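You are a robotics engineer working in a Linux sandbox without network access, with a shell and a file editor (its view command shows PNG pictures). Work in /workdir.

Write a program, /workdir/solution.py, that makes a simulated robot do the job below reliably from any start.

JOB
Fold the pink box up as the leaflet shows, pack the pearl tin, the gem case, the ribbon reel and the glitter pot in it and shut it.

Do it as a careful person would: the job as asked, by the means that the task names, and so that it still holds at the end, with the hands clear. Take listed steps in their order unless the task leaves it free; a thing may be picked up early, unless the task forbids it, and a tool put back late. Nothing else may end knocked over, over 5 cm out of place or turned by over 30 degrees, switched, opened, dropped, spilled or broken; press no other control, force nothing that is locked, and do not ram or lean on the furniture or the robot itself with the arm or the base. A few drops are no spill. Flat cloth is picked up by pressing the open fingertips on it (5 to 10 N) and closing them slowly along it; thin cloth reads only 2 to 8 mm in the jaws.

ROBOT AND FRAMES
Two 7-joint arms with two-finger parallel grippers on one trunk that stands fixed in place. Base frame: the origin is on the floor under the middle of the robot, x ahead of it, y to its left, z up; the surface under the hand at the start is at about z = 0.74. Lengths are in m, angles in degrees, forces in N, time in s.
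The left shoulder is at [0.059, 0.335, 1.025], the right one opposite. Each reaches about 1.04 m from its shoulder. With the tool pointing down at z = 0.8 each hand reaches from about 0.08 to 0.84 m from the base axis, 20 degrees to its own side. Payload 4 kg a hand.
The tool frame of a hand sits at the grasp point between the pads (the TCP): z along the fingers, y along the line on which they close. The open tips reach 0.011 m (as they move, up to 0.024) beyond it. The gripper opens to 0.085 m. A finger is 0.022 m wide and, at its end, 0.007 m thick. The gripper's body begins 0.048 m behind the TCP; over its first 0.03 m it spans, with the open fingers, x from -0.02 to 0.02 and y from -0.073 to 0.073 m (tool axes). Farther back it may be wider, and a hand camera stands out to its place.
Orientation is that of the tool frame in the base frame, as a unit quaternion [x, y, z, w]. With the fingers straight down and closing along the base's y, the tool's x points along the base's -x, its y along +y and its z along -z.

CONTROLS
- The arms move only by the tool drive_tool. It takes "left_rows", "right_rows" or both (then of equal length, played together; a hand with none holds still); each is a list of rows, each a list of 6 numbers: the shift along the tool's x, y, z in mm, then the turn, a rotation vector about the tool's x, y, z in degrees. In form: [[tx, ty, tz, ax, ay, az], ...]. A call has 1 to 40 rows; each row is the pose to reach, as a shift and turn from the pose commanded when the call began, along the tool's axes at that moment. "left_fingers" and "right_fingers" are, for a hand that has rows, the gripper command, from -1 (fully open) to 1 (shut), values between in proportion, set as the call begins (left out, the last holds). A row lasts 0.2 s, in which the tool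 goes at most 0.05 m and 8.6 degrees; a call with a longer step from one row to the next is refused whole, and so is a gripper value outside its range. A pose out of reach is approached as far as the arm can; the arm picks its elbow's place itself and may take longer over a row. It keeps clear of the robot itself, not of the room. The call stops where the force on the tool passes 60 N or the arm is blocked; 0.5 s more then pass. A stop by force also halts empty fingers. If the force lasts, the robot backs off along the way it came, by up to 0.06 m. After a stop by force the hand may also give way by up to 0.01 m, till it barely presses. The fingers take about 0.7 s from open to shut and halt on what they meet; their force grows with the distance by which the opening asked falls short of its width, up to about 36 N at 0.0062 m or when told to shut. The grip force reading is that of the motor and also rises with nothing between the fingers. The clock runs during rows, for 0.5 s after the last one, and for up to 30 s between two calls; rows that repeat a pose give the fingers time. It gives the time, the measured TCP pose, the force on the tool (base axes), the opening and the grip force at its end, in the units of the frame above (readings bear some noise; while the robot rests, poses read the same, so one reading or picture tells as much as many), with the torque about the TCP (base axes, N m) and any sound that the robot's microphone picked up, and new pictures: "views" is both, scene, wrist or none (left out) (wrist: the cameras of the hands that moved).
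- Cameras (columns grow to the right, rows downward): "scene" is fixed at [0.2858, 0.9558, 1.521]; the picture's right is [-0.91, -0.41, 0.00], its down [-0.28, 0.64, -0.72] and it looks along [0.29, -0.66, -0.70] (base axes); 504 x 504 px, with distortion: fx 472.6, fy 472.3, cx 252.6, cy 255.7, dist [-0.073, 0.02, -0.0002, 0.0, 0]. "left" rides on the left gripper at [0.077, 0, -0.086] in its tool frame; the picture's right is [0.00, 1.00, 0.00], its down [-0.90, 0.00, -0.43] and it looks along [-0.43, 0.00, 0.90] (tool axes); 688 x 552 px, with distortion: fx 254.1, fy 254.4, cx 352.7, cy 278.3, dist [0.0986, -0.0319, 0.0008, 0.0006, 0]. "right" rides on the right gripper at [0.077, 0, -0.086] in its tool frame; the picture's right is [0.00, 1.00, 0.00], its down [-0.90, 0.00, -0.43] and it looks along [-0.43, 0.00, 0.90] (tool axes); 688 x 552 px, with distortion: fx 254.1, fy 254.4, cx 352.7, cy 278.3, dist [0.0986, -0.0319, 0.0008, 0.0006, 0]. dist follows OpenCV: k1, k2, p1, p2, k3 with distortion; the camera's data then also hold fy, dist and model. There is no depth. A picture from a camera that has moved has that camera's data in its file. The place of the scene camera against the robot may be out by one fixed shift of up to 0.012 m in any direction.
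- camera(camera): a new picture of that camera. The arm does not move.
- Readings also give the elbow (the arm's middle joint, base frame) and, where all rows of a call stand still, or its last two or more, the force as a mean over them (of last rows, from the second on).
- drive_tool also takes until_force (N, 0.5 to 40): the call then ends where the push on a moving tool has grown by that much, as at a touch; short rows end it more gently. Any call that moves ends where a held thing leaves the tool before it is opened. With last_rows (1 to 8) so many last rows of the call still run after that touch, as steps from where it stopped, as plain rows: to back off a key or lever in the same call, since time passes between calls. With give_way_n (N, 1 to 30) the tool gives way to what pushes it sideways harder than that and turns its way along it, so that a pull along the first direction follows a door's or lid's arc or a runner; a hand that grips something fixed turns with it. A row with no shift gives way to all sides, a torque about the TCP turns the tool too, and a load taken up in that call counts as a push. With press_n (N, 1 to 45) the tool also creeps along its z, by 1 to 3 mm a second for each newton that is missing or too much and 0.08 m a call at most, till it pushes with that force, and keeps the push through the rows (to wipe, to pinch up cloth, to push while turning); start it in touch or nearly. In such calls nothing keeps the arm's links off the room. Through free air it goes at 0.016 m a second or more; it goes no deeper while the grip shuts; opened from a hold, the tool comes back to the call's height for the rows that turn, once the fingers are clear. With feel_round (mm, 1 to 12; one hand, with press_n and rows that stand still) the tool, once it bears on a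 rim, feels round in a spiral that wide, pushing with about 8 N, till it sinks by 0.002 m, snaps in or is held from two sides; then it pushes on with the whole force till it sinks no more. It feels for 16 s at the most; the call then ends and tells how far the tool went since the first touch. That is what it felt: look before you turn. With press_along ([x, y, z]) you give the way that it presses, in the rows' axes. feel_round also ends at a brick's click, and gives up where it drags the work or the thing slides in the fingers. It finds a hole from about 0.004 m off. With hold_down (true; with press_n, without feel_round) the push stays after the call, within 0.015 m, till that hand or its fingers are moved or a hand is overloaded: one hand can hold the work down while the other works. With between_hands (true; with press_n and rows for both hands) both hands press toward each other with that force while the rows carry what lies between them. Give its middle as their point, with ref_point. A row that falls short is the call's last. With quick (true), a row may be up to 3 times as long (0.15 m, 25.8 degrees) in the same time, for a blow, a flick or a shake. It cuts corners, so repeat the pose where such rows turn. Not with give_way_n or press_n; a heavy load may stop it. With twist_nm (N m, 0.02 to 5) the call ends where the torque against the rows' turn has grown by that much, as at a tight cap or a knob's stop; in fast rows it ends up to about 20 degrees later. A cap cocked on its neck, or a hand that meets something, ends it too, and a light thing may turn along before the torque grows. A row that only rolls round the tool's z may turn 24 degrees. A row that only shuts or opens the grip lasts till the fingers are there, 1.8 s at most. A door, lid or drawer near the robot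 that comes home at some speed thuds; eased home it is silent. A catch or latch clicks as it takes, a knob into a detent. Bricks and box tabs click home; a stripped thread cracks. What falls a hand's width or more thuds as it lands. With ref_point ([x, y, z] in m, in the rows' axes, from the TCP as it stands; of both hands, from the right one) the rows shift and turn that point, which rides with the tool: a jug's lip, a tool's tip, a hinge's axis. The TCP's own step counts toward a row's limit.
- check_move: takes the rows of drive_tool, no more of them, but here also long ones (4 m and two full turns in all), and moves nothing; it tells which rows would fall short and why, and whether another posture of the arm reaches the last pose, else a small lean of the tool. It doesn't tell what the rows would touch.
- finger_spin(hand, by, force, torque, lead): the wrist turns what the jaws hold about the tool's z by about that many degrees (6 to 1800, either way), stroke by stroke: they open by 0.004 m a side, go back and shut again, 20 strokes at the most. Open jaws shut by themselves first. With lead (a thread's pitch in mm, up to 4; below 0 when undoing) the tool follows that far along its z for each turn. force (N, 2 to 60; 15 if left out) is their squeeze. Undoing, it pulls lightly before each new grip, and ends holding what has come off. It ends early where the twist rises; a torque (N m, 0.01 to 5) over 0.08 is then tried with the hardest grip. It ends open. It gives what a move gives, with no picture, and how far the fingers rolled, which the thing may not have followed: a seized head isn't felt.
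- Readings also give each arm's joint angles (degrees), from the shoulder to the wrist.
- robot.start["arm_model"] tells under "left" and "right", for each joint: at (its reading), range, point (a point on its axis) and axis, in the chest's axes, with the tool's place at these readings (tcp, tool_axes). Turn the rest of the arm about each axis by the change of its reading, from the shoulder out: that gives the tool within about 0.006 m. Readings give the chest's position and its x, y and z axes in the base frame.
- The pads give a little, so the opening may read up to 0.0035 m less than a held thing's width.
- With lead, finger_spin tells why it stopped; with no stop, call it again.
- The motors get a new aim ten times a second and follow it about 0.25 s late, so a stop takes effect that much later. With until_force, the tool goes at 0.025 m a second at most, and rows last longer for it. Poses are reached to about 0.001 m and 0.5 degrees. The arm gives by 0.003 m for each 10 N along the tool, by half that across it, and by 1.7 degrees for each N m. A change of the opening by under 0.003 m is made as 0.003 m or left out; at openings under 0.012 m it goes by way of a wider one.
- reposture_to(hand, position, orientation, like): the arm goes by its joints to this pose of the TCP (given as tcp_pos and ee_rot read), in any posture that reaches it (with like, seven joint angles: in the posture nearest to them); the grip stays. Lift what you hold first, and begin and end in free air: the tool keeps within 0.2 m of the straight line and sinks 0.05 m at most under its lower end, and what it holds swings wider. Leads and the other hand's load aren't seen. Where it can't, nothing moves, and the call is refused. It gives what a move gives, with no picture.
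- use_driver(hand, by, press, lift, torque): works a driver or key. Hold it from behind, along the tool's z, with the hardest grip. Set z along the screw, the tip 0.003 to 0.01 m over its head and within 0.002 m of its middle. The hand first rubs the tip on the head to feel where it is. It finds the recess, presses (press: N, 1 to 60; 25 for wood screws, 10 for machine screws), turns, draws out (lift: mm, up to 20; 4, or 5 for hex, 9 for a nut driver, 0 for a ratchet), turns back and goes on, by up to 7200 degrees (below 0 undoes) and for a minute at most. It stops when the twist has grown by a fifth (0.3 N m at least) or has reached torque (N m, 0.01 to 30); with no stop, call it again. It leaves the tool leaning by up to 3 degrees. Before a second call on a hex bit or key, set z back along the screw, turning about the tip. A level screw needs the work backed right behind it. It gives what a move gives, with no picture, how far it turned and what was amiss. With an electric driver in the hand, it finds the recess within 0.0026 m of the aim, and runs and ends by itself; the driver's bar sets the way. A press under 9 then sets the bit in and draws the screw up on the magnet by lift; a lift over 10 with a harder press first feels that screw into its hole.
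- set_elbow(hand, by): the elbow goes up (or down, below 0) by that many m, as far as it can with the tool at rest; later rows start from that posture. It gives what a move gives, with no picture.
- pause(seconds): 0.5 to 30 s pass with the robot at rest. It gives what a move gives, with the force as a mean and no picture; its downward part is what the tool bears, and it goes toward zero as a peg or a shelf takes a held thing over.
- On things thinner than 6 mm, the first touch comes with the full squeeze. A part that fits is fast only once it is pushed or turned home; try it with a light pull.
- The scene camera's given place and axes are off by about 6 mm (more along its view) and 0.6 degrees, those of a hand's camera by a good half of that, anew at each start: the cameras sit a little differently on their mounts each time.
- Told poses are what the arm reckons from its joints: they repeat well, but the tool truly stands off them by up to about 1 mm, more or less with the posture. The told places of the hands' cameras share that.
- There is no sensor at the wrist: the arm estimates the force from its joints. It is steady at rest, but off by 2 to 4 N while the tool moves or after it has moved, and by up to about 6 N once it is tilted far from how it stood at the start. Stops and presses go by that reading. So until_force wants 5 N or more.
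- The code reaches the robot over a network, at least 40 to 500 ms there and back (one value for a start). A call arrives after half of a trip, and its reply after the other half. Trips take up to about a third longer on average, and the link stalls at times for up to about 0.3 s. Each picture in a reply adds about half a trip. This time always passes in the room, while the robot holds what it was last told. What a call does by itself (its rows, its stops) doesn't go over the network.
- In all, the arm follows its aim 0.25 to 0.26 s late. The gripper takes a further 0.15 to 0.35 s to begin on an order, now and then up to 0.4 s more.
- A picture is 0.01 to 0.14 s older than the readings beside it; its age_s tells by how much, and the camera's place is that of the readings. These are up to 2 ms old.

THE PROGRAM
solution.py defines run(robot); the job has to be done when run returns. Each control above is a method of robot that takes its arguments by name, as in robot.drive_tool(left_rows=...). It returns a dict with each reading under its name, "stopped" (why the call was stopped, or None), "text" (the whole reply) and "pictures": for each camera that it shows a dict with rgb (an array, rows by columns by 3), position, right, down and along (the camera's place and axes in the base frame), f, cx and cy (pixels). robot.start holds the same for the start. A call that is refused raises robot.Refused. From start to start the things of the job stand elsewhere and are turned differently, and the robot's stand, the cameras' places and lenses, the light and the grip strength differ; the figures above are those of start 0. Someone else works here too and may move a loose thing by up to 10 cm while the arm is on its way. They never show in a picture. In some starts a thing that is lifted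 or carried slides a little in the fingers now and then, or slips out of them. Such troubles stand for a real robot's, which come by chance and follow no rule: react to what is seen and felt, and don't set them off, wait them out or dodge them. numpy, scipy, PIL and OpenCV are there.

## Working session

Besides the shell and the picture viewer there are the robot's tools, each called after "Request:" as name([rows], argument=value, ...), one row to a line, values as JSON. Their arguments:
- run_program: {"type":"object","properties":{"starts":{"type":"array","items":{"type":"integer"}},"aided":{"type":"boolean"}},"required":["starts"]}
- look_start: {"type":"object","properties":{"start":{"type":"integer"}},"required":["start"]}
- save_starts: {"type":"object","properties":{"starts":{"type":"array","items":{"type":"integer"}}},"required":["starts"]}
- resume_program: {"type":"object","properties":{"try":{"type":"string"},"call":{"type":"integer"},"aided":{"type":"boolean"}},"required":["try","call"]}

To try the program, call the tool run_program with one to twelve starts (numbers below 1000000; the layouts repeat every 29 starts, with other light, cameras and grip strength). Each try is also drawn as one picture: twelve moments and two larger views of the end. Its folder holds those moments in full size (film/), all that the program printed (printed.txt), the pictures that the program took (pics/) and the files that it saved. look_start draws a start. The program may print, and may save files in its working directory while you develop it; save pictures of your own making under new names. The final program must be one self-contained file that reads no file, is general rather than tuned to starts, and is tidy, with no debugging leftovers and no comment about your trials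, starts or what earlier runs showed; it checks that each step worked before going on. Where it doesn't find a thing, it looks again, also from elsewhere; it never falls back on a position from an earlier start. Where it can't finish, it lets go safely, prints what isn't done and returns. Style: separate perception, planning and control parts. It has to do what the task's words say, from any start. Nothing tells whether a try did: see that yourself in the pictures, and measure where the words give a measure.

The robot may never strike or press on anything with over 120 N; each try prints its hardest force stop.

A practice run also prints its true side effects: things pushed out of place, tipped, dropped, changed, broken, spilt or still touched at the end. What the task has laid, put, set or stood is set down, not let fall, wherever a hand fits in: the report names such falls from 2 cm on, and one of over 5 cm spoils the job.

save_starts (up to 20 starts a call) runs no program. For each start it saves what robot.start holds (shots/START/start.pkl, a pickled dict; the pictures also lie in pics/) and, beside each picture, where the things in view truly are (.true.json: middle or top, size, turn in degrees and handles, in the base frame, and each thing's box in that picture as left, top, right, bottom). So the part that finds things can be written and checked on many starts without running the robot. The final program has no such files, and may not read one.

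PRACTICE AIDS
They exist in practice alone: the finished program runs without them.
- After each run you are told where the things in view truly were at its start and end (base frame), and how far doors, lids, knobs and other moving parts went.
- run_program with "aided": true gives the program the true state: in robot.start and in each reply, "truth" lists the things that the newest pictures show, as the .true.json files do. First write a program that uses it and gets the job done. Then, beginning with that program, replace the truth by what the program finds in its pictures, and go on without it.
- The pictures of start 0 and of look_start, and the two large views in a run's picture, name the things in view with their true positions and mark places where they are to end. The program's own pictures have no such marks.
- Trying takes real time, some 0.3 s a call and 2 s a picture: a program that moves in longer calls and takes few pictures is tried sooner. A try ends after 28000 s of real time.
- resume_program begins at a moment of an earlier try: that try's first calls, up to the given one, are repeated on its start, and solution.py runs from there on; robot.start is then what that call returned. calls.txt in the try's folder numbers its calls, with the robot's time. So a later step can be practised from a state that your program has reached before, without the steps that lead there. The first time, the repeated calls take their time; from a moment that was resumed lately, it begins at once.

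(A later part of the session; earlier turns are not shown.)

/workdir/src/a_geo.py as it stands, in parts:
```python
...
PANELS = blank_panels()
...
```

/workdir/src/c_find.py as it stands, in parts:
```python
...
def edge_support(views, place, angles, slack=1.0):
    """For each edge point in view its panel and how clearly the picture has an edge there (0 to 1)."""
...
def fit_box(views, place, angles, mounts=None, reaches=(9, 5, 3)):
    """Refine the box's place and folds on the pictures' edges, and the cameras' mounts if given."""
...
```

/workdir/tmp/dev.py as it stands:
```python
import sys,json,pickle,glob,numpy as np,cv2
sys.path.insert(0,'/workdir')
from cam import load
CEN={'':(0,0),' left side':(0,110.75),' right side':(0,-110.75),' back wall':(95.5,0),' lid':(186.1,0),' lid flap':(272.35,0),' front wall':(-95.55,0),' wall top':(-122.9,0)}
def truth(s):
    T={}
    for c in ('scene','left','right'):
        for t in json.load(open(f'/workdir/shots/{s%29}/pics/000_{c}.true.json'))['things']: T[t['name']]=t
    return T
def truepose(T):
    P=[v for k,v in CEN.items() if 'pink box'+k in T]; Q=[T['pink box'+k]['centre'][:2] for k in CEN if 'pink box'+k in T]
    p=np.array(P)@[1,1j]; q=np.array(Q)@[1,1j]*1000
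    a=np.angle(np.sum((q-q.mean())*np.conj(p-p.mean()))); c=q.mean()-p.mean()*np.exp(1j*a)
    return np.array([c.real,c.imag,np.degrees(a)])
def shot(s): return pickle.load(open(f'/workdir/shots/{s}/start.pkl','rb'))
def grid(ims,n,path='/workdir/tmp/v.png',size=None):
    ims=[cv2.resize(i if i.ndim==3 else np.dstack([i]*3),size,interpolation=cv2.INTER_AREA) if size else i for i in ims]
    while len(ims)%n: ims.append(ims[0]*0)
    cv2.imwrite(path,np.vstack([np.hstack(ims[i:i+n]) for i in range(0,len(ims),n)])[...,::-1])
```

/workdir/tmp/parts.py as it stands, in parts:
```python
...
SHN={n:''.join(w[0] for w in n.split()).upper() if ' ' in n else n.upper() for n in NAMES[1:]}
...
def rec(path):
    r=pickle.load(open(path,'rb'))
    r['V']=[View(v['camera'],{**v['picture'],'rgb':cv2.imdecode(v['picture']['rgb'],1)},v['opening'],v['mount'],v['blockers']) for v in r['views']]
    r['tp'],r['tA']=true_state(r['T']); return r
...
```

```bash
cd /workdir && cat src/f_place.py src/g_arms.py
```

```text
# ------------------------------------------------------------------- room for the arms and the box

SHOULDER = vec(59, 335, 285)
UPPER_ARM, FOREARM, WRIST_TO_TIP = 420.8, 314.3, 333.5
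SWIVEL = 18
TRUNK_FRONT, ARM_GAP = 30, 120
HAND_BALLS = np.array([(0, 0, -12, 14), (0, 0, -40, 18), (0, 36, -82, 28), (0, -36, -82, 28), (0, 0, -125, 46),
                       (80, 0, -122, 30), (0, 0, -185, 48), (61, 22, -205, 32), (61, -22, -205, 32),
                       (0, 0, -260, 48), (0, 0, -333, 55)], float)


def hand_balls(tip, axes):
    """Balls (x, y, z, radius) that cover a hand."""
    centres = tip[..., None, :] + HAND_BALLS[:, :3] @ np.swapaxes(axes, -1, -2)
    return np.concatenate([centres, np.broadcast_to(HAND_BALLS[:, 3:], centres.shape[:-1] + (1,))], -1)


def arm_posture(hand, tip, axes):
    """Joint angles, elbow and wrist that reach a world pose with the elbow up and a little outward."""
    s = SIGN[hand]
    shoulder, wrist = SHOULDER * [1, s, 1], tip - WRIST_TO_TIP * axes[..., 2]
    line = unit(wrist - shoulder)
    span = np.clip(np.linalg.norm(wrist - shoulder, axis=-1, keepdims=True), 120, UPPER_ARM + FOREARM - 1)
    up = unit(Z - line * line[..., 2:])
    along = (UPPER_ARM ** 2 - FOREARM ** 2 + span ** 2) / (2 * span)
    elbow = shoulder + along * line + np.sqrt(UPPER_ARM ** 2 - along ** 2) * (
        cosd(SWIVEL) * up + s * sind(SWIVEL) * np.cross(up, line))
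    links = [np.broadcast_to(Z, elbow.shape), unit(elbow - shoulder), unit(wrist - elbow), axes[..., 2]]
    pivots = [unit(np.cross(a, b)) for a, b in zip(links, links[1:])] + [-axes[..., 1]]
    joints = [-s * bearing(links[1])]
    for i in range(3):
        joints.append(np.degrees(np.arccos(np.clip(dot(links[i], links[i + 1]), -1, 1))))
        joints.append(s * np.degrees(np.arctan2(dot(np.cross(pivots[i], pivots[i + 1]), links[i + 1]),
                                                dot(pivots[i], pivots[i + 1]))))
    return np.stack(joints, -1), elbow, wrist


def world_pose(place, pose):
    """A pose of the box frame in the world, for one place or many."""
    place = np.asarray(place, float)
    tip = to_world(place, pose[0][None])[..., 0, :]
    return tip, np.swapaxes(to_world(place * [0, 0, 1], pose[1].T), -1, -2)


class Room:
    """What stands on the table besides the box, and the table's near edge."""

    def __init__(self, tray, easel, edge):
        self.tray, self.easel, self.edge = tray, easel, edge

    def tray_gap(self, points):
        x, y, z = np.moveaxis(to_local(self.tray, points), -1, 0)
        return np.maximum(np.maximum(np.abs(x), np.abs(y)) - TRAY_HALF, z - TRAY_FLOOR - SUPPLY_HEIGHT)

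    def easel_gap(self, points):
        x, y, z = np.moveaxis(to_local(self.easel, points), -1, 0)
        run, _, rise = unit(EASEL_TOP)
        return np.max([z * run - x * rise, np.abs(y - EASEL_WIDTH / 2) - EASEL_WIDTH / 2,
                       z - EASEL_TOP[2], x - 2 * EASEL_TOP[0]], 0)

    def box_strain(self, places, angles):
        """By how many mm the box at each place falls short of a safe distance from things."""
        rim = box_points(angles, 40)
        rim = rim[np.unique(np.round(rim / 12), axis=0, return_index=True)[1]]
        points = to_world(places, rim)
        base = to_world(places, at_height(PANELS["base"].outline, 0))[..., 0].min(1)
        return np.max([12 - self.tray_gap(points).min(1), 22 - self.easel_gap(points).min(1),
                       (self.edge - base) / 4, (130 - points[..., 0].min(1)) / 2, np.zeros(len(places))], 0)

    def arm_strain(self, hand, tip, axes):
        """How far poses overstep the arm's limits or safe distances, and points along the arm."""
        joints, elbow, wrist = arm_posture(hand, tip, axes)
        balls = hand_balls(tip, axes)
        span = np.linalg.norm(wrist - SHOULDER * [1, SIGN[hand], 1], axis=-1)
        strain = np.max([span - 715, joints[..., 3] - 138, joints[..., 5] - 108, np.abs(joints[..., 6]) - 166,
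                         TRUNK_FRONT - wrist[..., 0],
                         8 - (self.tray_gap(balls[..., :3]) - balls[..., 3]).min(-1),
                         20 - (self.easel_gap(balls[..., :3]) - balls[..., 3]).min(-1), np.zeros(span.shape)], 0)
        shoulder = SHOULDER * [1, SIGN[hand], 1]
        line = [elbow + part * (end - elbow) for end in (shoulder, wrist) for part in (0.3, 0.65, 1)]
        line += [elbow, wrist + 80 * axes[..., 2]]
        return strain, np.stack(line, -2)

    def plan_strain(self, plan, places):
        """The worst strain of a plan's poses with the box at each place."""
        worst, lines, last = np.zeros(len(places)), {}, {}
        for move in (move for phase in plan.values() for move in phase):
            for hand, path in move.paths.items():
                for pose in path:
                    if hand in last and np.linalg.norm(pose[0] - last[hand][0]) < 25 \
                            and angle_between(pose[1], last[hand][1]) < 10:
                        continue
                    strain, lines[hand] = self.arm_strain(hand, *world_pose(places, pose))
                    worst, last[hand] = np.maximum(worst, strain), pose
                    if len(lines) == 2:
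                        gaps = np.linalg.norm(lines["left"][:, :, None] - lines["right"][:, None], axis=-1)
                        worst = np.maximum(worst, (ARM_GAP - gaps.min((1, 2))) / 2)
        return worst


def look_poses(room, place):
    """World poses from which the two cameras see the box slantwise from opposite sides."""
    heading = place[2] if abs(place[2]) < 25 else 0
    focus = np.clip(to_world(place, 55 * X), [380, -30, 0], [530, 240, 0])
    poses = {}
    for hand, s in SIGN.items():
        outward = heading + 90 * s
        tips = focus + 100 * toward(outward) + 196 * Z - lattice([0, 30, 60, 90], [0], [0])
        axes = tool(outward, 25, outward)
        gaps = room.easel_gap(hand_balls(tips, axes)[:, 0, :3])
        poses[hand] = (tips[np.argmax(np.minimum(gaps, 70))], axes)
    return poses


def survey_poses(place):
    """Three pairs of world poses over the blank, the cameras a quarter turn farther round in each."""
    middle = np.clip(to_world(place, 55 * X), [400, -20, 0], [490, 220, 0])
    return [{hand: (middle + 140 * s * Y + 265 * Z, tool(180 + s * azimuth)) for hand, s in SIGN.items()}
            for azimuth in (90, 180, 255)]


def packing_view(place, tray):
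    """A world pose from which the right camera sees both the tray and the inside of the box."""
    middle = 0.6 * tray[:2] + 0.4 * place[:2]
    return vec(*middle, 170), tool(0)


def park_pose(hand):
    return vec(360, 60 + 350 * SIGN[hand], 240), tool(60 * SIGN[hand])


def with_roll(hand, pose, roll):
    """The pose turned about the tool's own axis so that the last joint reads `roll`."""
    return pose[0], pose[1] @ turn(Z, SIGN[hand] * (roll - arm_posture(hand, *pose)[0][6]))


Slide = namedtuple("Slide", "hand grip route")


def plan_slide(room, place, angles, plans):
    """Slide the box by a side wall to where the first plan, and as far as may be the later ones, have room."""
    def line(start, low, high, step):
        return start + step * np.arange(np.floor(min(low - start, 0) / step), np.ceil(max(high - start, 0) / step) + 1)

    axes = [line(place[0], 330, 620, 15), line(place[1], -40, 380, 15), line(place[2], -40, 40, 5)]
    places = lattice(*axes)
    start = np.argmin(np.abs(places - place).sum(1))
    box = room.box_strain(places, angles)

    ends = np.flatnonzero((np.abs(places[:, 2]) < 31) & (box < box.min() + 6))
    cost = 20 * (room.plan_strain(plans[0], places[ends]) + box[ends])
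    ends, cost = ends[cost < cost.min() + 100], cost[cost < cost.min() + 100]
    cost += np.abs(places[ends, 2] + 5) / 8
    for rank, plan in enumerate(plans[1:]):
        cost += np.minimum(room.plan_strain(plan, places[ends]), 10) * 0.8 ** rank

    index = np.arange(len(places)).reshape([len(axis) for axis in axes])
    links = []
    for shift in lattice([-1, 0, 1], [-1, 0, 1], [-1, 0, 1])[14:].astype(int):
        a = index[tuple(slice(max(-d, 0), n - max(d, 0)) for d, n in zip(shift, index.shape))]
        b = index[tuple(slice(max(d, 0), n - max(-d, 0)) for d, n in zip(shift, index.shape))]
        links.append((a.ravel(), b.ravel(), np.full(a.size, np.linalg.norm(shift))))
    a, b, length = (np.concatenate(part) for part in zip(*links))

    best = (np.inf, None)
    for side in (side for side in HANDS if angles.get(f"{side} side", 0) > 60):
        for hand, camera in ((hand, camera) for hand in HANDS for camera in (0, 180)):
            grip = wall_grip(side, angles, camera)
            if room.arm_strain(hand, *world_pose(place, grip))[0] > 8:
                continue
            strain = np.maximum(box, room.arm_strain(hand, *world_pose(places, grip))[0])
            toll = np.where(strain > max(10, strain[start] + 1), 1e4, 0.15 + strain ** 2 / 20)
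            graph = sparse.csr_matrix((length * (toll[a] + toll[b]) / 2, (a, b)), (len(places), len(places)))
            distance, previous = dijkstra(graph, False, start, return_predecessors=True)
            total = cost + distance[ends] + (camera != 0) + (hand != side)
            if total.min() < min(best[0], 4e3):
                route = [ends[np.argmin(total)]]
                while route[-1] != start:
                    route.append(previous[route[-1]])
                best = (total.min(), Slide(hand, grip, places[route[::-1]]))
    return best[1]


def plan_first_side(room, place):
    """The side and the way to fold it that suit the flat blank where it lies."""
    options = [(side, mover, camera_turn, holder_turn) for camera_turn in (0, 180) for holder_turn in (0, 90, -90)
               for side in HANDS for mover in (side, OTHER[side])]
    strains = [room.plan_strain(plan_side(option[0], {}, *option[1:]), place[None])[0] for option in options]
    return options[np.argmin(strains + 0.1 * np.arange(len(options)))], min(strains)


# ===================================================================================== control

FULL_OPENING = 85.0


def subdivide(starts, paths, step):
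    """Rows along paths that are played together, none longer than `step` or turning too far."""
    rows = {hand: [starts[hand]] for hand in paths}
    for vias in zip(*paths.values()):
        legs = [(rows[hand], rows[hand][-1], via) for hand, via in zip(paths, vias)]
        need = max(max(np.linalg.norm(b[0] - a[0]) / step, angle_between(a[1], b[1]) / (8 if step > 20 else 6))
                   for _, a, b in legs)
        count = max(int(np.ceil(need - 1e-3)), 1)
        for row, a, b in legs:
            swing = Rotation.from_matrix(b[1] @ a[1].T).as_rotvec()
            row += [(a[0] + part * (b[0] - a[0]), cv2.Rodrigues(part * swing)[0] @ a[1])
                    for part in np.arange(1, count + 1) / count]
    return {hand: row[1:] for hand, row in rows.items()}


class Arms:
    """Moves the hands through world poses and keeps the latest readings."""

    def __init__(self, robot):
        self.robot, self.reading, self.clicks = robot, dict(robot.start), 0
        self.opening = {hand: self.width(hand) for hand in HANDS}
        self.load = dict.fromkeys(HANDS, 0.0)
        self.aim = {hand: self.tcp(hand) for hand in HANDS}

    def call(self, control, **arguments):
        try:
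            reply = getattr(self.robot, control)(**arguments)
        except self.robot.Refused as refusal:
            raise Trouble(f"{control} was refused: {refusal}")
        self.reading.update(reply)
        self.clicks += sum(line.count("click") for line in reply["text"].splitlines() if "heard" in line)
        return reply

    def width(self, hand):
        return 1000 * self.reading[f"{hand}_grip_width"]

    def force(self, hand):
        return np.array(self.reading[f"{hand}_ft_force"], float)

    def joints(self, hand):
        return np.array(self.reading[f"{hand}_joint angles"], float)

    def elbow(self, hand):
        return 1000 * np.array(self.reading[f"{hand}_elbow"], float) - TABLE

    def tcp(self, hand):
        return (1000 * np.array(self.reading[f"{hand}_tcp_pos"], float) - TABLE,
                Rotation.from_quat(self.reading[f"{hand}_ee_rot"]).as_matrix())

    def reach(self, hand):
        return fingertip_reach(max(self.opening[hand], self.load[hand]))

    def pose(self, hand):
        return backed(self.tcp(hand), -self.reach(hand))

    def balls(self, hand):
        """Balls that cover a hand and its arm, as they stand."""
        balls, elbow = hand_balls(*self.pose(hand)), self.elbow(hand)
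        arm = np.vstack([np.linspace(elbow, end, 6) for end in (balls[-1, :3], SHOULDER * [1, SIGN[hand], 1])])
        return np.vstack([balls, np.c_[arm, np.full(len(arm), 60.0)]])

    def sync(self, *hands):
        """Take the measured poses for the commanded ones."""
        self.aim.update({hand: self.tcp(hand) for hand in hands})

    def relative(self, hand, poses):
        origin, axes = self.aim[hand]
        return [np.r_[(p - origin) @ axes, Rotation.from_matrix(axes.T @ r).as_rotvec(degrees=True)].tolist()
                for p, r in poses]

    def drive(self, paths, step=30, openings=None, **options):
        """Drive along the paths; True if the move ended early at a touch that was asked for."""
        self.opening.update(openings or {})
        options.update({f"{hand}_fingers": float(1 - 2 * min(opening / FULL_OPENING, 1))
                        for hand, opening in (openings or {}).items()})
        rows = {hand: [backed(pose, self.reach(hand)) for pose in path] for hand, path in paths.items()}
        for _ in range(20):
            rows = subdivide(self.aim, rows, step)
            turned = np.max([[angle_between(self.aim[hand][1], r) for _, r in row] for hand, row in rows.items()], 0)
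            count = min(40, np.argmax(np.r_[turned, 180] > 160))
            reply = self.call("drive_tool", **options,
                              **{f"{hand}_rows": self.relative(hand, row[:count]) for hand, row in rows.items()})
            self.aim.update({hand: row[count - 1] for hand, row in rows.items()})
            options = {key: value for key, value in options.items() if not key.endswith("fingers")}
            count = self.rows_done(reply, list(rows), count)
            if count is None:
                return True
            rows = {hand: row[count:] for hand, row in rows.items()}
            if not any(rows.values()):
                return False
        raise Trouble("a move makes no headway")

    def rows_done(self, reply, hands, count):
        """How many rows of a call need no repeating; None after a touch."""
        stop = reply["stopped"] or ""
        short = re.search(r"(\w+) hand out of reach.*row (\d+): .*short by ([\d.]+) m and ([\d.]+) deg", reply["text"])
        if stop:
            self.sync(*hands)
            if "as was asked" in stop:
                return None
            if "held thing left" in stop and not any(self.load[hand] for hand in hands):
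                return max(int(re.search(r"row (\d+)", stop)[1]) - 2, 0)
            raise Trouble(stop.split(";")[0])
        if short:
            self.sync(*hands)
            if float(short[3]) > 0.008 or float(short[4]) > 6:
                raise Trouble(short[0])
            return int(short[2])
        return count

    def roll_angle(self, hand):
        """What the last joint would read here with the arm in its standard posture."""
        measured = self.joints(hand)[6]
        return measured + wrap(arm_posture(hand, *self.pose(hand))[0][6] - measured)

    def roll_for(self, poses):
        """Roll the hands where they are, as the poses will need it, and put strayed elbows back."""
        turns = {hand: SIGN[hand] * (np.clip(arm_posture(hand, *pose)[0][6], -160, 160) - self.roll_angle(hand))
                 for hand, pose in poses.items()}
        most = max(abs(angle) for angle in turns.values())
        calls = int(np.ceil(most / 170)) if most > 30 else 0
        for _ in range(calls):
            count = int(np.ceil(most / calls / 22))
            self.call("drive_tool", **{f"{hand}_rows": [[0, 0, 0, 0, 0, float(angle * (i + 1) / count / calls)]
                                                        for i in range(count)] for hand, angle in turns.items()})
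        self.sync(*poses)
        for hand in poses:
            self.restore_elbow(hand)

    def restore_elbow(self, hand):
        joints, elbow, _ = arm_posture(hand, *self.pose(hand))
        joints[6] = self.roll_angle(hand)
        if np.linalg.norm(self.elbow(hand) - elbow) > 60:
            tcp, axes = self.tcp(hand)
            with suppress(Trouble):
                self.call("reposture_to", hand=hand, position=((tcp + TABLE) / 1000).tolist(),
                          orientation=Rotation.from_matrix(axes).as_quat().tolist(), like=joints.tolist())
            self.sync(hand)

    def straighten(self, paths):
        """Go to a pose in free air and put a strayed elbow back there."""
        self.drive(paths)
        self.restore_elbow(*paths)

    def travel(self, paths, openings=None):
        """From high over the table to the paths' ends."""
        self.roll_for({hand: path[-1] for hand, path in paths.items()})
        self.drive(paths, 40, openings)
        self.sync(*paths)

    def come_back(self, poses):
        """Go to poses high over the table, and only there roll the hands."""
        self.drive({hand: [with_roll(hand, pose, np.clip(self.roll_angle(hand), -150, 150))]
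                    for hand, pose in poses.items()}, 40, dict.fromkeys(poses, 0))
        self.travel({hand: [pose] for hand, pose in poses.items()})

    def hold_down(self, paths, force):
        """Set the fingertips down and keep them pressing."""
        (hand, (pose,)), = paths.items()
        self.drive(paths)
        self.drive({hand: [pose] * 4}, press_n=force, press_along=(-Z @ pose[1]).tolist(), hold_down=True)
        self.sync(hand)

    def let_go(self, paths):
        """End a press by rising straight up, then go on."""
        hand, = paths
        self.sync(hand)
        pose = self.pose(hand)
        self.drive({hand: [raised(pose, pose[0][2] + 40)]}, 20)
        self.sync(hand)
        self.drive(paths)

    def dwell(self, _, seconds):
        if seconds:
            self.call("pause", seconds=seconds)

    def withdraw(self, height):
        """Open what grips, and draw both hands out along their fingers and up to a height."""
        for hand in HANDS:
            self.sync(hand)
            pose, self.load[hand] = self.pose(hand), 0.0
            if pose[0][2] < height - 5:
                if self.width(hand) > 1.5:
                    self.drive({hand: [pose] * 3}, openings={hand: max(self.width(hand) + 8, 20)})
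                self.let_go({hand: [raised(backed(pose, 40), max(height, pose[0][2] + 40))]})
```

```bash
cd /workdir && cat src/h_job.py tmp/z_aided.py tmp/parts.py build.py; ls runs | tail -30
```

```text
# ------------------------------------------------------------------------------------- the job

class Job:
    """What is known of the table, and the work on it."""

    def __init__(self, robot):
        self.arms = Arms(robot)
        self.mounts = {camera: np.zeros(6) for camera in ("scene", *HANDS)}
        self.place, self.angles, self.room, self.views = None, {}, None, []

    # Looking

    def view(self, camera, picture=None):
        picture = picture or self.arms.call("camera", camera=camera)["pictures"][camera]
        blockers = np.vstack([self.arms.balls(hand) for hand in HANDS if hand != camera])
        return View(camera, picture, self.arms.width(camera) if camera in HANDS else None, self.mounts[camera], blockers)

    def survey(self):
        """Find the blank and what stands around it, and calibrate the cameras on the blank."""
        first = [self.view(camera, picture) for camera, picture in self.arms.reading["pictures"].items()]
        views = first
        for _ in range(3):
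            place = search_box(views, vec(480, 100, 0), {}, (200, 280, 180))
            views = []
            for poses in survey_poses(place):
                self.arms.travel({hand: [pose] for hand, pose in poses.items()}, dict.fromkeys(HANDS, 0))
                views += [self.view(hand) for hand in HANDS]
            views.append(self.view("scene"))
            self.place, _, quality = fit_box(views, search_box(views, place, {}, (30, 30, 8)), {}, self.mounts)
            if quality > 0.75:
                break
            for mount in self.mounts.values():
                mount[:] = 0
            views = views[-3:]
        else:
            raise Trouble("the blank is not to be found")
        tray = find_tray(views[:2] + views[-1:], (470, -50), 330)[0]
        edge = find_table_edge(views, min(self.place[0] - 60, tray[0] - 70))
        self.room = Room(tray, find_easel(first + views[:2])[0], edge)

    def look(self, changed=()):
        """Stand back and see where the box is and how the changed folds stand."""
        self.arms.come_back(look_poses(self.room, self.place))
        self.views = [self.view(hand) for hand in HANDS]
        self.place, self.angles = track_box(self.views, self.place, self.angles, changed)

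    def glance(self, hands):
        """Make sure, right before touching it, that the box is still where it was."""
        self.place = confirm_box([self.view(hand) for hand in hands], self.place, self.angles)

    # Carrying plans out

    def perform(self, moves, place=None):
        for move in moves:
            paths = {hand: [world_pose(self.place if place is None else place, pose) for pose in path]
                     for hand, path in move.paths.items()}
            getattr(self.arms, move.control)(paths, **move.options)

    def take_hold(self, plan):
        self.perform(plan["reach"])
        self.glance(HANDS)
        self.perform(plan["hold"])

    def feel_edge(self, moves):
        """Push against a card edge, and correct the box's place by where it stopped the fingers."""
        self.perform(moves)
        (hand, path), = moves[-1].paths.items()
        before, after = (to_world(self.place, tip) for tip, _ in path[-2:])
        outward = unit((before - after) * [1, 1, 0])
        offset = (self.arms.pose(hand)[0] - after) @ outward - FEEL_DEPTH
        if abs(offset) > 6:
            raise Trouble("the card's edge is not felt where it should be")
        self.place = self.place + offset * outward
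        return hand, outward

    def check_grip(self, hand, low, high):
        if not low < self.arms.width(hand) < high:
            raise Trouble(f"the {hand} fingers closed to {self.arms.width(hand):.0f} mm")

    def make_room(self, plans):
        """Slide the box by one of its walls if the next plan has no room where it is."""
        strain = self.room.plan_strain(plans[0], self.place[None])[0]
        slide = plan_slide(self.room, self.place, self.angles, plans) if strain > 4 else None
        if slide is None or self.room.plan_strain(plans[0], slide.route[-1:])[0] > strain - 3:
            return
        hand, grip = slide.hand, slide.grip
        self.arms.come_back({OTHER[hand]: park_pose(OTHER[hand])})
        self.perform([travel({hand: backed(grip, 75)}, {hand: 34})])
        self.glance([hand])
        self.perform([drive(hand, [grip], 15), fingers(hand, grip, 0)])
        self.check_grip(hand, 1, 6)
        self.arms.drive({hand: [world_pose(place, grip) for place in slide.route[1:]]}, 15)
        self.place = slide.route[-1]
        self.perform([fingers(hand, grip, 20), drive(hand, [backed(grip, 75)])])
        self.look()

    # The kinds of work

    def lift_edge(self, plan):
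        for phase in LIFTS:
            hand, outward = self.feel_edge(plan["feel"])
            self.perform(plan[phase])
            if self.arms.force(hand) @ outward > 4:
                return
            self.perform(plan["withdraw"])
        raise Trouble("the card's edge keeps slipping off the fingers")

    def crease(self, plan):
        self.take_hold(plan)
        if "feel" in plan:
            self.lift_edge(plan)
        self.perform(plan["fold"])

    def fold_front(self, plan):
        self.take_hold(plan)
        if "feel" in plan:
            self.feel_edge(plan["feel"])
            self.perform(plan["lift"])
        if "grip" in plan:
            self.perform(plan["grip"])
            if not 1 < self.arms.width("right") < 6:
                self.perform(plan["miss"])
                raise Trouble("the inner wall is not between the fingers")
            self.perform(plan["crease"])
        for phase in ("roll", "lock", "leave"):
            self.perform(plan[phase])

    def raise_back_wall(self, plan):
        self.take_hold(plan)
        self.perform(plan["grip"])
        self.check_grip("left", 1, 6)
        self.perform(plan["fold"])

    def shut(self, plan):
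        self.take_hold(plan)
        for phase in ("swing", "tuck", "press", "leave"):
            self.perform(plan[phase])

    # Packing

    def pack(self, _):
        self.arms.come_back({"left": park_pose("left")})
        for name in SUPPLIES:
            for _ in range(5):
                try:
                    spot = self.find_supply(name)
                    if is_packed(self.place, spot):
                        break
                    self.put_in(name, spot)
                except Trouble as trouble:
                    print(f"{name}: {trouble}")
                    self.arms.withdraw(100)
            else:
                raise Trouble(f"the {name} is not packed")
        self.angles["packed"] = 1

    def find_supply(self, name):
        self.arms.come_back({"right": packing_view(self.place, self.room.tray)})
        return locate_supply([self.view("right")], name, self.place, self.angles, self.room.tray)

    def put_in(self, name, spot):
        width = SUPPLIES[name].width
        plan = plan_supply(name, to_local(self.place, spot[:3]), spot[3] - self.place[2])
        self.perform(plan["reach"])
        self.perform(plan["lower"])
        self.arms.load["right"] = width
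        for phase in ("grip", "lift", "carry", "set down"):
            self.perform(plan[phase])
            self.check_grip("right", width - 5, width + 3)
        self.arms.load["right"] = 0.0
        self.perform(plan["release"])

    # The whole

    def carry_out(self, step, later):
        for attempt in range(4):
            if step.is_done(self.angles, slack=6 * attempt):
                return
            try:
                self.make_room(plans_ahead([step, *later], self.angles))
                step.work(self, step.plan(self.angles))
            except Trouble as trouble:
                print(f"{step.title}: {trouble}")
                self.arms.withdraw(120)
            self.look(step.leaves)
        if not step.is_done(self.angles, slack=20):
            raise Trouble("it does not come right")


class Step(namedtuple("Step", "title plan work leaves")):
    """`leaves` gives, for each hinge, the usual angle after the step and the least that will do."""

    def is_done(self, angles, slack):
        return all(angles.get(name, 0) >= least - slack * least / 90 for name, (_, least) in self.leaves.items())


def plans_ahead(steps, angles):
    plans = []
    for step in steps:
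        plans.append(step.plan(angles))
        angles = {**angles, **{name: usual for name, (usual, _) in step.leaves.items()}}
    return plans


def list_steps(first_side, *first_way):
    second_side = OTHER[first_side]
    return [
        Step(f"fold up the {first_side} side", lambda angles: plan_side(first_side, angles, *first_way),
             Job.crease, {f"{first_side} side": (80, 70)}),
        Step(f"fold up the {second_side} side", partial(plan_side, second_side),
             Job.crease, {f"{second_side} side": (80, 70)}),
        *[Step(f"turn in the {side} front ear", partial(plan_ear, side, "front"),
               Job.crease, {f"{side} front ear": (77, 66)}) for side in HANDS],
        Step("roll the front wall and lock it", plan_front, Job.fold_front, dict.fromkeys(FRONT, (90, 78))),
        *[Step(f"turn in the {side} back ear", partial(plan_ear, side, "back"),
               Job.crease, {f"{side} back ear": (96, 86)}) for side in HANDS],
        *[Step(f"crease the {side} wing", partial(plan_wing, side),
               Job.crease, {f"{side} wing": (100, 93)}) for side in HANDS],
        Step("crease the flap", plan_flap, Job.crease, {"flap": (50, 38)}),
        Step("raise the back wall", plan_back_wall, Job.raise_back_wall, {"back wall": (41, 30)}),
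        Step("pack the supplies", plan_packing, Job.pack, {"packed": (1, 1)}),
        Step("shut the lid", plan_shutting, Job.shut, {"lid": (92, 85), "back wall": (88, 80), "flap": (86, 70)}),
    ]


def run(robot):
    job, steps = Job(robot), None
    try:
        job.survey()
        job.look()
        steps = list_steps(*plan_first_side(job.room, job.place)[0])
        while steps:
            job.carry_out(steps[0], steps[1:])
            steps.pop(0)
    except Trouble as trouble:
        print(f"Giving up: {trouble}. Not done:", ", ".join(step.title for step in steps) if steps else "everything")
        job.arms.withdraw(200)
import pickle,os
TN={n:'pink box '+n.replace('wing','lid wing').replace('flap','lid flap') for n in NAMES[1:]}
SH={n:''.join(w[0] for w in n.split()).upper() if ' ' in n else n.upper() for n in NAMES[1:]}
class D: T={}; fresh={}; n=0; job=None
def true_state(T):
    A={n:T[t]['now'] for n,t in TN.items() if t in T}
    if 'pink box' not in T: return None,A
    b=T['pink box']; h=b['yaw']+90
    ax=[np.array(T[n]['axis'])*k for n,k in(('pink box left side',1),('pink box right side',-1)) if n in T]
    if ax: h=h+wrap(bearing(ax[0])-h)/2
    return vec(1000*b['centre'][0],1000*b['centre'][1],wrap(h)),A
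_call=Arms.call
def call(self,control,**a):
    r=_call(self,control,**a)
    for t in r.get('truth') or []: D.T[t['name']]=t; D.fresh[t['name']]=t
    return r
Arms.call=call
_view=Job.view
def view(self,camera,picture=None):
    D.job=self
    picture=picture or self.arms.call("camera",camera=camera)["pictures"][camera]
    v=_view(self,camera,picture)
    v.rec=dict(camera=camera,picture={**picture,'rgb':cv2.imencode('.png',np.asarray(picture['rgb']))[1]},opening=self.arms.width(camera) if camera in HANDS else None,mount=self.mounts[camera].copy(),blockers=v.blockers)
    return v
Job.view=view
def record(kind,views,**k):
    D.n+=1; pickle.dump(dict(kind=kind,views=[v.rec for v in views],T=dict(D.T),fresh=list(D.fresh),time=D.job.arms.reading['time'],**k),open(f'rec{D.n:03d}_{kind}.pkl','wb')); D.fresh={}
def fmt(A,names): return ' '.join(f"{SH[n]}={A[n]:.0f}" for n in names if n in A and n in SH)
def track_box(views,place,angles,changed):
    record('look',views,place=place,angles=dict(angles),changed=dict(changed))
    p,A=true_state(D.T)
    ch=[n for n in A if n in changed or abs(A[n]-angles.get(n,0))>8]
    print(f"{D.job.arms.reading['time']:.0f}s",np.round(p).astype(int),fmt(A,ch),'clicks %d'%D.job.arms.clicks if 'inner wall' in changed else '')
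    return p,{**angles,**A}
def confirm_box(views,place,angles):
    record('glance',views,place=place,angles=dict(angles))
    p,A=true_state(D.T)
    if np.abs(p-place).max()>6: raise Trouble(f'moved {np.round(p-place)}')
    return place
def locate_supply(views,name,place,angles,tray):
    record('supply',views,place=place,angles=dict(angles),name=name,tray=tray)
    t=D.T[name]; return np.r_[1000*np.array(t['centre'])-TABLE-10*Z,t['yaw']]
_survey=Job.survey
def survey(self):
    _survey(self); p,_=true_state(D.T); r=self.room
    print('survey err',np.round(self.place-p,1),'tray',np.round(r.tray),'easel',np.round(r.easel),'edge',r.edge)
Job.survey=survey
import glob,sys
sys.path.insert(0,'/workdir/tmp')
from dev import *
exec(compile(''.join(open(f).read() for f in sorted(glob.glob('/workdir/src/[a-y]_*.py'))),'job','exec'))
np.set_printoptions(precision=1,suppress=True,linewidth=170)
def startviews(s):
    S=shot(s); return [View(c,p,None if c=='scene' else 85) for c,p in S['pictures'].items()]
def ev(m): return ((m+1)*127).astype(np.uint8)
TN={n:'pink box '+n.replace('wing','lid wing').replace('flap','lid flap') for n in NAMES[1:]}
SHN={n:''.join(w[0] for w in n.split()).upper() if ' ' in n else n.upper() for n in NAMES[1:]}
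def true_state(T):
    A={n:T[t]['now'] for n,t in TN.items() if t in T}
    b=T['pink box']; h=b['yaw']+90
    ax=[np.array(T[n]['axis'])*k for n,k in(('pink box left side',1),('pink box right side',-1)) if n in T]
    if ax: h=h+wrap(bearing(ax[0])-h)/2
    return vec(1000*b['centre'][0],1000*b['centre'][1],wrap(h)),A
def rec(path):
    r=pickle.load(open(path,'rb'))
    r['V']=[View(v['camera'],{**v['picture'],'rgb':cv2.imdecode(v['picture']['rgb'],1)},v['opening'],v['mount'],v['blockers']) for v in r['views']]
    r['tp'],r['tA']=true_state(r['T']); return r
def overlay(view,place,angles,color=(0,255,0)):
    im=np.clip(view.rgb,0,255).astype(np.uint8).copy()
    for p in Shape(angles).edges(view,place)[2]: cv2.circle(im,(int(p[0]*16),int(p[1]*16)),14,color,-1,cv2.LINE_AA,4)
    return im
def crop(im,view,place,w=440,h=330,at=(50,0,20)):
    u,v=view.project(to_world(place,vec(*at))); u=int(np.clip(u-w/2,0,im.shape[1]-w)); v=int(np.clip(v-h/2,0,im.shape[0]-h)); return im[v:v+h,u:u+w]
import glob,sys
files=sorted(glob.glob('/workdir/src/[a-y]_*.py'))
text=''.join(open(f).read() for f in files)
for extra in sys.argv[1:]: text+='\n\n'+open(extra).read()
compile(text,'solution.py','exec')
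open('/workdir/solution.py','w').write(text)
print(len(text.splitlines()),'lines')
041_start9
042_start9
043_start9
044_start9
045_start9
046_start9
047_start9
048_start9
049_start9
050_start9
051_start9
052_start9
053_start9
054_start9
055_start9
056_start9
057_start16
057_start2
057_start25
057_start7
058_start9
059_start1
059_start14
059_start2
059_start25
059_start7
059_start9
060_start1
060_start14
060_start7
```

```bash
cd /workdir && for d in runs/060_start*; do echo == $d; cat $d/printed.txt | head -40; ls $d | grep rec | wc -l; done; cat tmp/dev.py; ls runs/059_start9 | head -80; du -sh runs; df -h . | tail -1
```

```text
== runs/060_start1
20s [530 141  78]  
    RS=40 F [  2 -10   2] [-9  7 39] [0 4 0]
    RS=139 F [ 0 -5  9] [-9  7 38] [0 4 0]
78s [530 143  78] RS=85 
116s [485  82  -2]  
    LS=35 F [ 1 15  3] [ -8 -11  39] [1 1 0]
    LS=142 F [-2 10 13] [ -8 -11  38] [1 1 0]
159s [486  83  -2] LS=88 LFE=-16 LBE=-16 
    LFE=148 F [-1 -1 -1] [-8 -7 32] [1 1 0]
183s [487  84  -2] LFE=76 
    RFE=148 F [-8  4 33] [-1  2  1] [ 1 -1  0]
210s [488  83  -2] RFE=76 
    LW=5 F [ 0  0 -2] [-13  -9  38] [2 0 0]
    LW=37 F [ 0 10  1] [-13  -9  38] [2 0 0]
    LW=172 F [0 2 5] [-13  -9  39] [3 0 0]
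    LW=102 F [ 0  1 -1] [-13  -8  39] [3 0 0]
254s [490  84  -2] LW=102 
290s [415 159  -2]  
    RW=30 F [-12   5  38] [  0 -11   1] [2 0 0]
    RW=171 F [-12   5  38] [1 1 5] [2 0 0]
    RW=101 F [-12   5  38] [0 0 1] [2 0 0]
324s [416 160  -2] RW=101 
    FLAP=40 F [10  0  1] [-11 -10  39] [0 3 1]
360s [417 161  -2] FLAP=48 
0
== runs/060_start14
21s [478 159  -2]  
    LS=37 F [ 1 14  4] [ -8 -10  39] [1 0 0]
    LS=142 F [-5 10 17] [-7 -9 39] [1 0 0]
68s [479 160  -2] LS=88 LFE=-14 LBE=-14 
109s [434 189   3]  
    RS=32 F [-7  3 41] [  0 -12   2] [1 0 0]
    RS=141 F [-6  3 41] [ -2 -10  14] [1 0 0]
154s [435 190   3] RS=87 RFE=-13 RBE=-13 
    LFE=146 F [-1 -2 -1] [-6 -6 31] [2 2 0]
188s [436 191   4] LFE=75 
    RFE=150 F [-5  0 33] [0 2 0] [0 0 0]
216s [436 191   4] RFE=78 
255s [423 176  -1]  
    LW=4 F [-2  1 -1] [-10  -7  39] [2 0 0]
    LW=37 F [ 3 11  1] [-10  -7  38] [3 0 0]
    LW=172 F [-1  0  5] [-10  -7  38] [3 0 0]
    LW=102 F [-1  0 -1] [-9 -6 38] [3 0 0]
301s [425 177  -1] LW=102 
339s [410 177   0]  
    RW=30 F [-13   4  39] [  1 -10   2] [2 1 0]
    RW=172 F [-13   4  39] [2 2 5] [2 1 0]
    RW=102 F [-12   4  39] [1 1 0] [3 1 0]
377s [412 178   0] RW=102 
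    FLAP=42 F [ 9 -1  1] [-10 -10  39] [-1  4  0]
414s [412 180   0] FLAP=49 
0
== runs/060_start7
22s [381 155  12]  
    RS=32 F [-2  4 40] [  0 -14   1] [0 0 0]
    RS=142 F [-1  4 40] [ -3 -12  12] [0 0 0]
63s [382 156  12] RS=88 RFE=-14 RBE=-14 
fold up the left side: stopped in row 4 (left hand): the force on the tool passed its limit at 60 N (the readings are from after the stop)
84s [382 157  12] LS=0 
    LS=35 F [ 3 16  4] [-8 -9 39] [1 0 0]
    LS=143 F [ 2 13 17] [-8 -8 40] [1 0 0]
129s [383 157  13] LS=89 LFE=-20 LBE=-20 
161s [488  68  -2]  
    LFE=148 F [-1  2  0] [-6 -6 31] [2 1 0]
187s [489  69  -2] LFE=74 
    RFE=149 F [-9  7 32] [ 2  1 -2] [1 0 0]
213s [490  69  -2] RFE=78 
    LW=31 F [ 1 13 -1] [-11  -8  38] [4 1 0]
    LW=172 F [1 7 4] [-11  -8  39] [4 1 0]
    LW=101 F [1 2 0] [-10  -7  38] [5 1 0]
244s [493  70  -2] LW=101 
    RW=31 F [-13   9  38] [  2 -10  -3] [3 0 0]
    RW=172 F [-13   8  38] [ 4 -1  2] [3 0 0]
    RW=101 F [-13   8  39] [ 1  0 -2] [3 0 0]
274s [495  70  -2] RW=101 
308s [420 175  -2]  
    FLAP=41 F [12  2  3] [ -8 -11  38] [-1  4  0]
338s [421 177  -2] FLAP=48 
0
import sys,json,pickle,glob,numpy as np,cv2
sys.path.insert(0,'/workdir')
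from cam import load
CEN={'':(0,0),' left side':(0,110.75),' right side':(0,-110.75),' back wall':(95.5,0),' lid':(186.1,0),' lid flap':(272.35,0),' front wall':(-95.55,0),' wall top':(-122.9,0)}
def truth(s):
    T={}
    for c in ('scene','left','right'):
        for t in json.load(open(f'/workdir/shots/{s%29}/pics/000_{c}.true.json'))['things']: T[t['name']]=t
    return T
def truepose(T):
    P=[v for k,v in CEN.items() if 'pink box'+k in T]; Q=[T['pink box'+k]['centre'][:2] for k in CEN if 'pink box'+k in T]
    p=np.array(P)@[1,1j]; q=np.array(Q)@[1,1j]*1000
    a=np.angle(np.sum((q-q.mean())*np.conj(p-p.mean()))); c=q.mean()-p.mean()*np.exp(1j*a)
    return np.array([c.real,c.imag,np.degrees(a)])
def shot(s): return pickle.load(open(f'/workdir/shots/{s}/start.pkl','rb'))
def grid(ims,n,path='/workdir/tmp/v.png',size=None):
    ims=[cv2.resize(i if i.ndim==3 else np.dstack([i]*3),size,interpolation=cv2.INTER_AREA) if size else i for i in ims]
    while len(ims)%n: ims.append(ims[0]*0)
    cv2.imwrite(path,np.vstack([np.hstack(ims[i:i+n]) for i in range(0,len(ims),n)])[...,::-1])
calls.txt
film
film.png
pics
printed.txt
rec001_look.pkl
rec002_glance.pkl
rec003_look.pkl
rec004_glance.pkl
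rec005_look.pkl
rec006_glance.pkl
rec007_look.pkl
rec008_glance.pkl
rec009_look.pkl
rec010_glance.pkl
rec011_look.pkl
rec012_glance.pkl
rec013_look.pkl
rec014_glance.pkl
rec015_look.pkl
rec016_glance.pkl
rec017_look.pkl
rec018_glance.pkl
rec019_look.pkl
rec020_glance.pkl
rec021_look.pkl
rec022_glance.pkl
rec023_look.pkl
rec024_glance.pkl
rec025_look.pkl
rec026_glance.pkl
rec027_look.pkl
rec028_supply.pkl
rec029_supply.pkl
rec030_supply.pkl
rec031_supply.pkl
rec032_supply.pkl
rec033_supply.pkl
rec034_supply.pkl
rec035_supply.pkl
rec036_look.pkl
rec037_glance.pkl
rec038_look.pkl
solution.py
710M	runs
/dev/vda        252G  2.2G   79G   3% /
```

```bash
cd /workdir && cat > tmp/t_fit.py <<'E'
exec(open('/workdir/tmp/parts.py').read())
import time
for s in sys.argv[1:]:
  for f in sorted(glob.glob(f'runs/059_start{s}/rec*_look.pkl')):
    r=rec(f); t=time.time()
    A={n:a for n,a in r['tA'].items()}
    p,B,q=fit_box(r['V'],r['tp'],A)
    bad={SHN[n]:round(B[n]-A[n]) for n in A if abs(B[n]-A[n])>2.5}
    print(s,f[-12:-9],np.round(p-r['tp'],1),'q %.2f'%q,'%.1fs'%(time.time()-t),bad,[SHN.get(n,n) for n in r['changed']])
E
python3 tmp/t_fit.py 9 2 14
```

```text
9 001 [-0.3 -1.3  0. ] q 0.96 0.2s {} []
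9 003 [ 0.7 -1.1  0.1] q 0.93 0.2s {'IW': 4} ['LS']
9 005 [ 0.4 -0.6  0.1] q 0.80 0.1s {} ['RS']
9 007 [ 0.4 -0.9 -0.2] q 0.79 0.2s {'IW': 3} []
9 009 [ 0.4 -1.6 -0. ] q 0.75 0.2s {} ['LFE']
9 011 [ 0.7 -1.2 -0.1] q 0.74 0.2s {'IW': 3, 'LFE': -9} ['RFE']
9 013 [ 0.7 -1.6 -0.2] q 0.72 0.2s {'WT': 12, 'IW': -5, 'LFE': -3} ['FW', 'WT', 'IW']
9 015 [ 1.  -1.1 -0.1] q 0.68 0.2s {'WT': 17, 'IW': -11} ['LBE']
9 017 [ 0.3 -1.2 -0.3] q 0.68 0.2s {'WT': 19, 'IW': -12, 'LBE': 5, 'RBE': 4} ['RBE']
9 019 [ 0.7 -1.3  0.1] q 0.69 0.2s {'WT': 20, 'IW': -13, 'RFE': -5, 'RBE': 5} []
9 021 [ 0.  -0.7 -0. ] q 0.68 0.2s {'WT': 22, 'IW': -15, 'RBE': 4} ['LW']
9 023 [ 0.1 -0.6  0.1] q 0.63 0.1s {'WT': 25, 'IW': -16, 'LFE': -5, 'RBE': 5} ['RW']
9 025 [ 0.5 -0.9  0.1] q 0.62 0.2s {'WT': 21, 'IW': -15, 'FLAP': -4, 'LFE': -3, 'RBE': 4} ['FLAP']
9 027 [ 0.7 -0.4 -0.2] q 0.62 0.2s {'WT': 16, 'IW': -9, 'FLAP': -3, 'LFE': -10, 'RBE': 5, 'RW': -3} ['BW']
9 036 [ 0.8 -0.7 -0.1] q 0.63 0.2s {'WT': 22, 'FLAP': -3, 'LFE': -9, 'LBE': 5, 'RS': 3, 'RFE': -3, 'RBE': 7, 'RW': -4} ['packed']
9 038 [ 0.7 -1.1 -0.3] q 0.76 0.1s {'WT': 25, 'LFE': 4, 'RFE': 4} ['LID', 'BW', 'FLAP']
2 001 [-0.1  0.8 -0.1] q 0.97 0.1s {} []
2 003 [ 0.4  1.1 -0.1] q 0.94 0.2s {'LFE': 3} ['LS']
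2 005 [ 0.4  1.  -0. ] q 0.93 0.2s {} []
2 007 [-0.6  0.   0.1] q 0.79 0.2s {} ['RS']
2 009 [0.2 0.  0. ] q 0.75 0.2s {} ['LFE']
2 011 [0.  0.5 0.1] q 0.73 0.2s {} ['RFE']
2 013 [ 0.6 -1.1  0.1] q 0.70 0.1s {'WT': 27, 'IW': -18} ['FW', 'WT', 'IW']
2 015 [-0.1 -0.8  0.4] q 0.69 0.2s {'WT': 28, 'IW': -21, 'LFE': -3} ['LBE']
2 017 [ 0.8 -0.9  0.1] q 0.67 0.2s {'WT': 26, 'IW': -18, 'LBE': 5, 'RBE': 4} ['RBE']
2 019 [-0.1 -0.6  0.5] q 0.67 0.1s {'WT': 33, 'IW': -26, 'LBE': 5, 'RBE': 5} []
2 021 [-0.  -1.4  0.6] q 0.65 0.2s {'WT': 33, 'IW': -26, 'BW': 3, 'LID': -3, 'LBE': 4, 'RBE': 4} ['LW']
2 023 [-0.3 -1.1  0.5] q 0.60 0.2s {'WT': 33, 'IW': -26, 'BW': 3, 'LID': -3, 'LFE': -4, 'LBE': 4, 'RBE': 4} ['RW']
2 025 [-0.3 -0.6  0.3] q 0.61 0.2s {'WT': 32, 'IW': -25, 'BW': 3, 'LID': -3} ['FLAP']
2 027 [1.  1.2 0. ] q 0.62 0.1s {'WT': 25, 'IW': -18, 'LBE': 6, 'RBE': 5} ['BW']
2 036 [1.  0.2 0.4] q 0.63 0.1s {'WT': 27, 'LFE': -11, 'LBE': 3, 'RS': 5, 'RFE': -11, 'RBE': 9} ['packed']
2 038 [ 1.  -0.4  0.1] q 0.71 0.2s {'WT': 30, 'LFE': 8, 'RS': 8, 'RFE': 4} ['LID', 'BW', 'FLAP']
14 001 [-0.9  1.3  0.1] q 0.94 0.2s {'LS': 3} []
14 003 [-0.6  1.3  0.1] q 0.94 0.2s {} ['LS']
14 005 [-1.2  1.2 -0.3] q 0.94 0.2s {} []
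14 007 [-1.   0.4 -0.2] q 0.80 0.2s {} ['RS']
14 009 [-1.   0.9 -0.3] q 0.76 0.2s {} ['LFE']
14 011 [-0.7  0.8 -0.1] q 0.76 0.2s {'LFE': 4} ['RFE']
14 013 [ 0.2  0.6 -0.4] q 0.72 0.1s {'WT': 26, 'IW': -19} ['FW', 'WT', 'IW']
14 015 [-0.1  0.  -0.2] q 0.69 0.2s {'WT': 30, 'IW': -22, 'LFE': -3, 'LBE': 4} ['LBE']
14 017 [-0.7  0.2 -0.3] q 0.68 0.2s {'WT': 28, 'IW': -21, 'LBE': 4} ['RBE']
14 019 [-0.6 -0.5  0.2] q 0.69 0.2s {'WT': 25, 'IW': -19, 'LBE': 4} []
14 021 [-0.3  0.7  0.2] q 0.68 0.2s {'WT': 25, 'IW': -18, 'LFE': -4, 'LBE': 5} ['LW']
14 023 [-0.6 -0.   0.3] q 0.69 0.2s {'WT': 25, 'IW': -19} ['LW']
14 025 [-0.4  0.5  0.3] q 0.69 0.2s {'WT': 25, 'IW': -17, 'LBE': 4} ['LW']
14 027 [-1.1 -0.4  0.3] q 0.69 0.1s {'WT': 28, 'IW': -19, 'LBE': 4} ['LW']
```

```bash
cd /workdir && cat > tmp/t_scan.py <<'E'
exec(open('/workdir/tmp/parts.py').read())
import time
def score(V,p,A): return np.sum(edge_support(V,p,A)[1]-0.35)
for s in sys.argv[1:]:
  prev=None
  for f in sorted(glob.glob(f'runs/059_start{s}/rec*_look.pkl')):
    r=rec(f)
    ch=[n for n in r['changed'] if n in PANELS]
    if len(ch)==1:
      n=ch[0]
      for tag,rr in (('pos',r),('neg',prev)):
        p,A,q=fit_box(rr['V'],rr['tp'],dict(rr['tA']))
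        trials=np.arange(-20,131,2.0)
        sc=np.array([score(rr['V'],p,{**A,n:a}) for a in trials]); sc=np.convolve(np.pad(sc,1,'edge'),[.25,.5,.25],'valid')
        i=sc.argmax(); far=np.abs(trials-trials[i])>14
        print(s,f[-12:-9],SHN[n],tag,'true %.0f best %.0f'%(rr['tA'][n],trials[i]),'margin %.1f at %.0f'%(sc[i]-sc[far].max(),trials[far][sc[far].argmax()]), '<<<<' if abs(trials[i]-rr['tA'][n])>5 else '')
    prev=r
E
python3 tmp/t_scan.py 9 2 25
```

```text
9 003 LS pos true 92 best 90 margin 43.2 at 74 
9 003 LS neg true 0 best -2 margin 43.9 at -18 
9 005 RS pos true 91 best 96 margin 11.6 at 80 
9 005 RS neg true 0 best 0 margin 40.2 at -16 
9 009 LFE pos true 78 best 90 margin 1.1 at 74 <<<<
9 009 LFE neg true -32 best 90 margin 2.7 at -20 <<<<
9 011 RFE pos true 81 best 86 margin 2.0 at 0 
9 011 RFE neg true -29 best -20 margin 3.2 at 90 <<<<
9 015 LBE pos true 102 best 100 margin 4.2 at 80 
9 015 LBE neg true -32 best -20 margin 3.0 at 0 <<<<
9 017 RBE pos true 103 best 108 margin 6.1 at 92 
9 017 RBE neg true -28 best -20 margin 4.7 at 96 <<<<
9 021 LW pos true 102 best 100 margin 15.7 at 58 
9 021 LW neg true 0 best -4 margin 15.8 at 12 
9 023 RW pos true 102 best 100 margin 4.2 at -4 
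9 023 RW neg true 0 best -6 margin 11.9 at 10 <<<<
9 025 FLAP pos true 50 best 42 margin 3.4 at 58 <<<<
9 025 FLAP neg true 0 best 0 margin 20.1 at 78 
9 027 BW pos true 41 best 40 margin 55.6 at 56 
9 027 BW neg true -0 best 0 margin 66.3 at 78 
2 003 LS pos true 87 best 88 margin 36.3 at 104 
2 003 LS neg true -0 best 0 margin 18.5 at 16 
2 007 RS pos true 91 best 96 margin 12.2 at 80 
2 007 RS neg true 0 best 0 margin 41.8 at -16 
2 009 LFE pos true 79 best 94 margin 1.3 at 78 <<<<
2 009 LFE neg true -13 best -14 margin 17.6 at 92 
2 011 RFE pos true 81 best 86 margin 6.2 at 106 
2 011 RFE neg true -29 best -20 margin 3.1 at 90 <<<<
2 015 LBE pos true 102 best 102 margin 0.8 at 86 
2 015 LBE neg true -13 best -14 margin 14.9 at 2 
2 017 RBE pos true 103 best 106 margin 3.2 at 90 
2 017 RBE neg true -29 best -20 margin 5.9 at -4 <<<<
2 021 LW pos true 102 best 100 margin 15.5 at 58 
2 021 LW neg true 0 best -4 margin 15.4 at 12 
2 023 RW pos true 102 best 100 margin 1.4 at -6 
2 023 RW neg true 0 best -2 margin 20.0 at 14 
2 025 FLAP pos true 50 best 46 margin 2.5 at 62 
2 025 FLAP neg true 0 best -2 margin 18.4 at 78 
2 027 BW pos true 42 best 42 margin 53.7 at 78 
2 027 BW neg true -0 best 4 margin 68.4 at 78 
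25 003 LS pos true 90 best 92 margin 11.8 at 70 
25 003 LS neg true 0 best -4 margin 17.0 at -20 
25 007 RS pos true 91 best 96 margin 14.4 at 80 
25 007 RS neg true 0 best 0 margin 41.2 at -16 
25 009 LFE pos true 82 best 90 margin 1.9 at 74 <<<<
25 009 LFE neg true -25 best -20 margin 6.0 at 90 <<<<
25 011 RFE pos true 81 best 86 margin 4.9 at 104 <<<<
25 011 RFE neg true -28 best -20 margin 7.1 at 90 <<<<
25 015 LBE pos true 103 best 104 margin 4.4 at 86 
25 015 LBE neg true -25 best -20 margin 11.7 at -4 <<<<
25 017 RBE pos true 102 best 106 margin 2.4 at 90 
25 017 RBE neg true -27 best -20 margin 8.5 at 90 <<<<
25 021 LW pos true 102 best 100 margin 15.3 at 60 
25 021 LW neg true 0 best -4 margin 15.3 at 12 
25 023 RW pos true 102 best 98 margin 4.2 at -6 
25 023 RW neg true 0 best -6 margin 11.8 at 10 <<<<
25 025 FLAP pos true 49 best 42 margin 2.3 at 58 <<<<
25 025 FLAP neg true 0 best -2 margin 19.2 at 78 
25 027 BW pos true 39 best 38 margin 61.4 at 76 
25 027 BW neg true -0 best 2 margin 73.8 at 78 
```

```bash
cd /workdir && cat > tmp/t_show.py <<'E'
exec(open('/workdir/tmp/parts.py').read())
ims=[]
for a in sys.argv[1:]:
    s,n=a.split(':'); f=glob.glob(f'runs/*{s}/rec{int(n):03d}_*.pkl')[-1]; r=rec(f)
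    for v in r['V']: ims.append(np.clip(v.rgb,0,255).astype(np.uint8)[:460])
grid(ims,2)
E
python3 tmp/t_show.py 059_start9:11 059_start9:25
```

```text
(no output)
```

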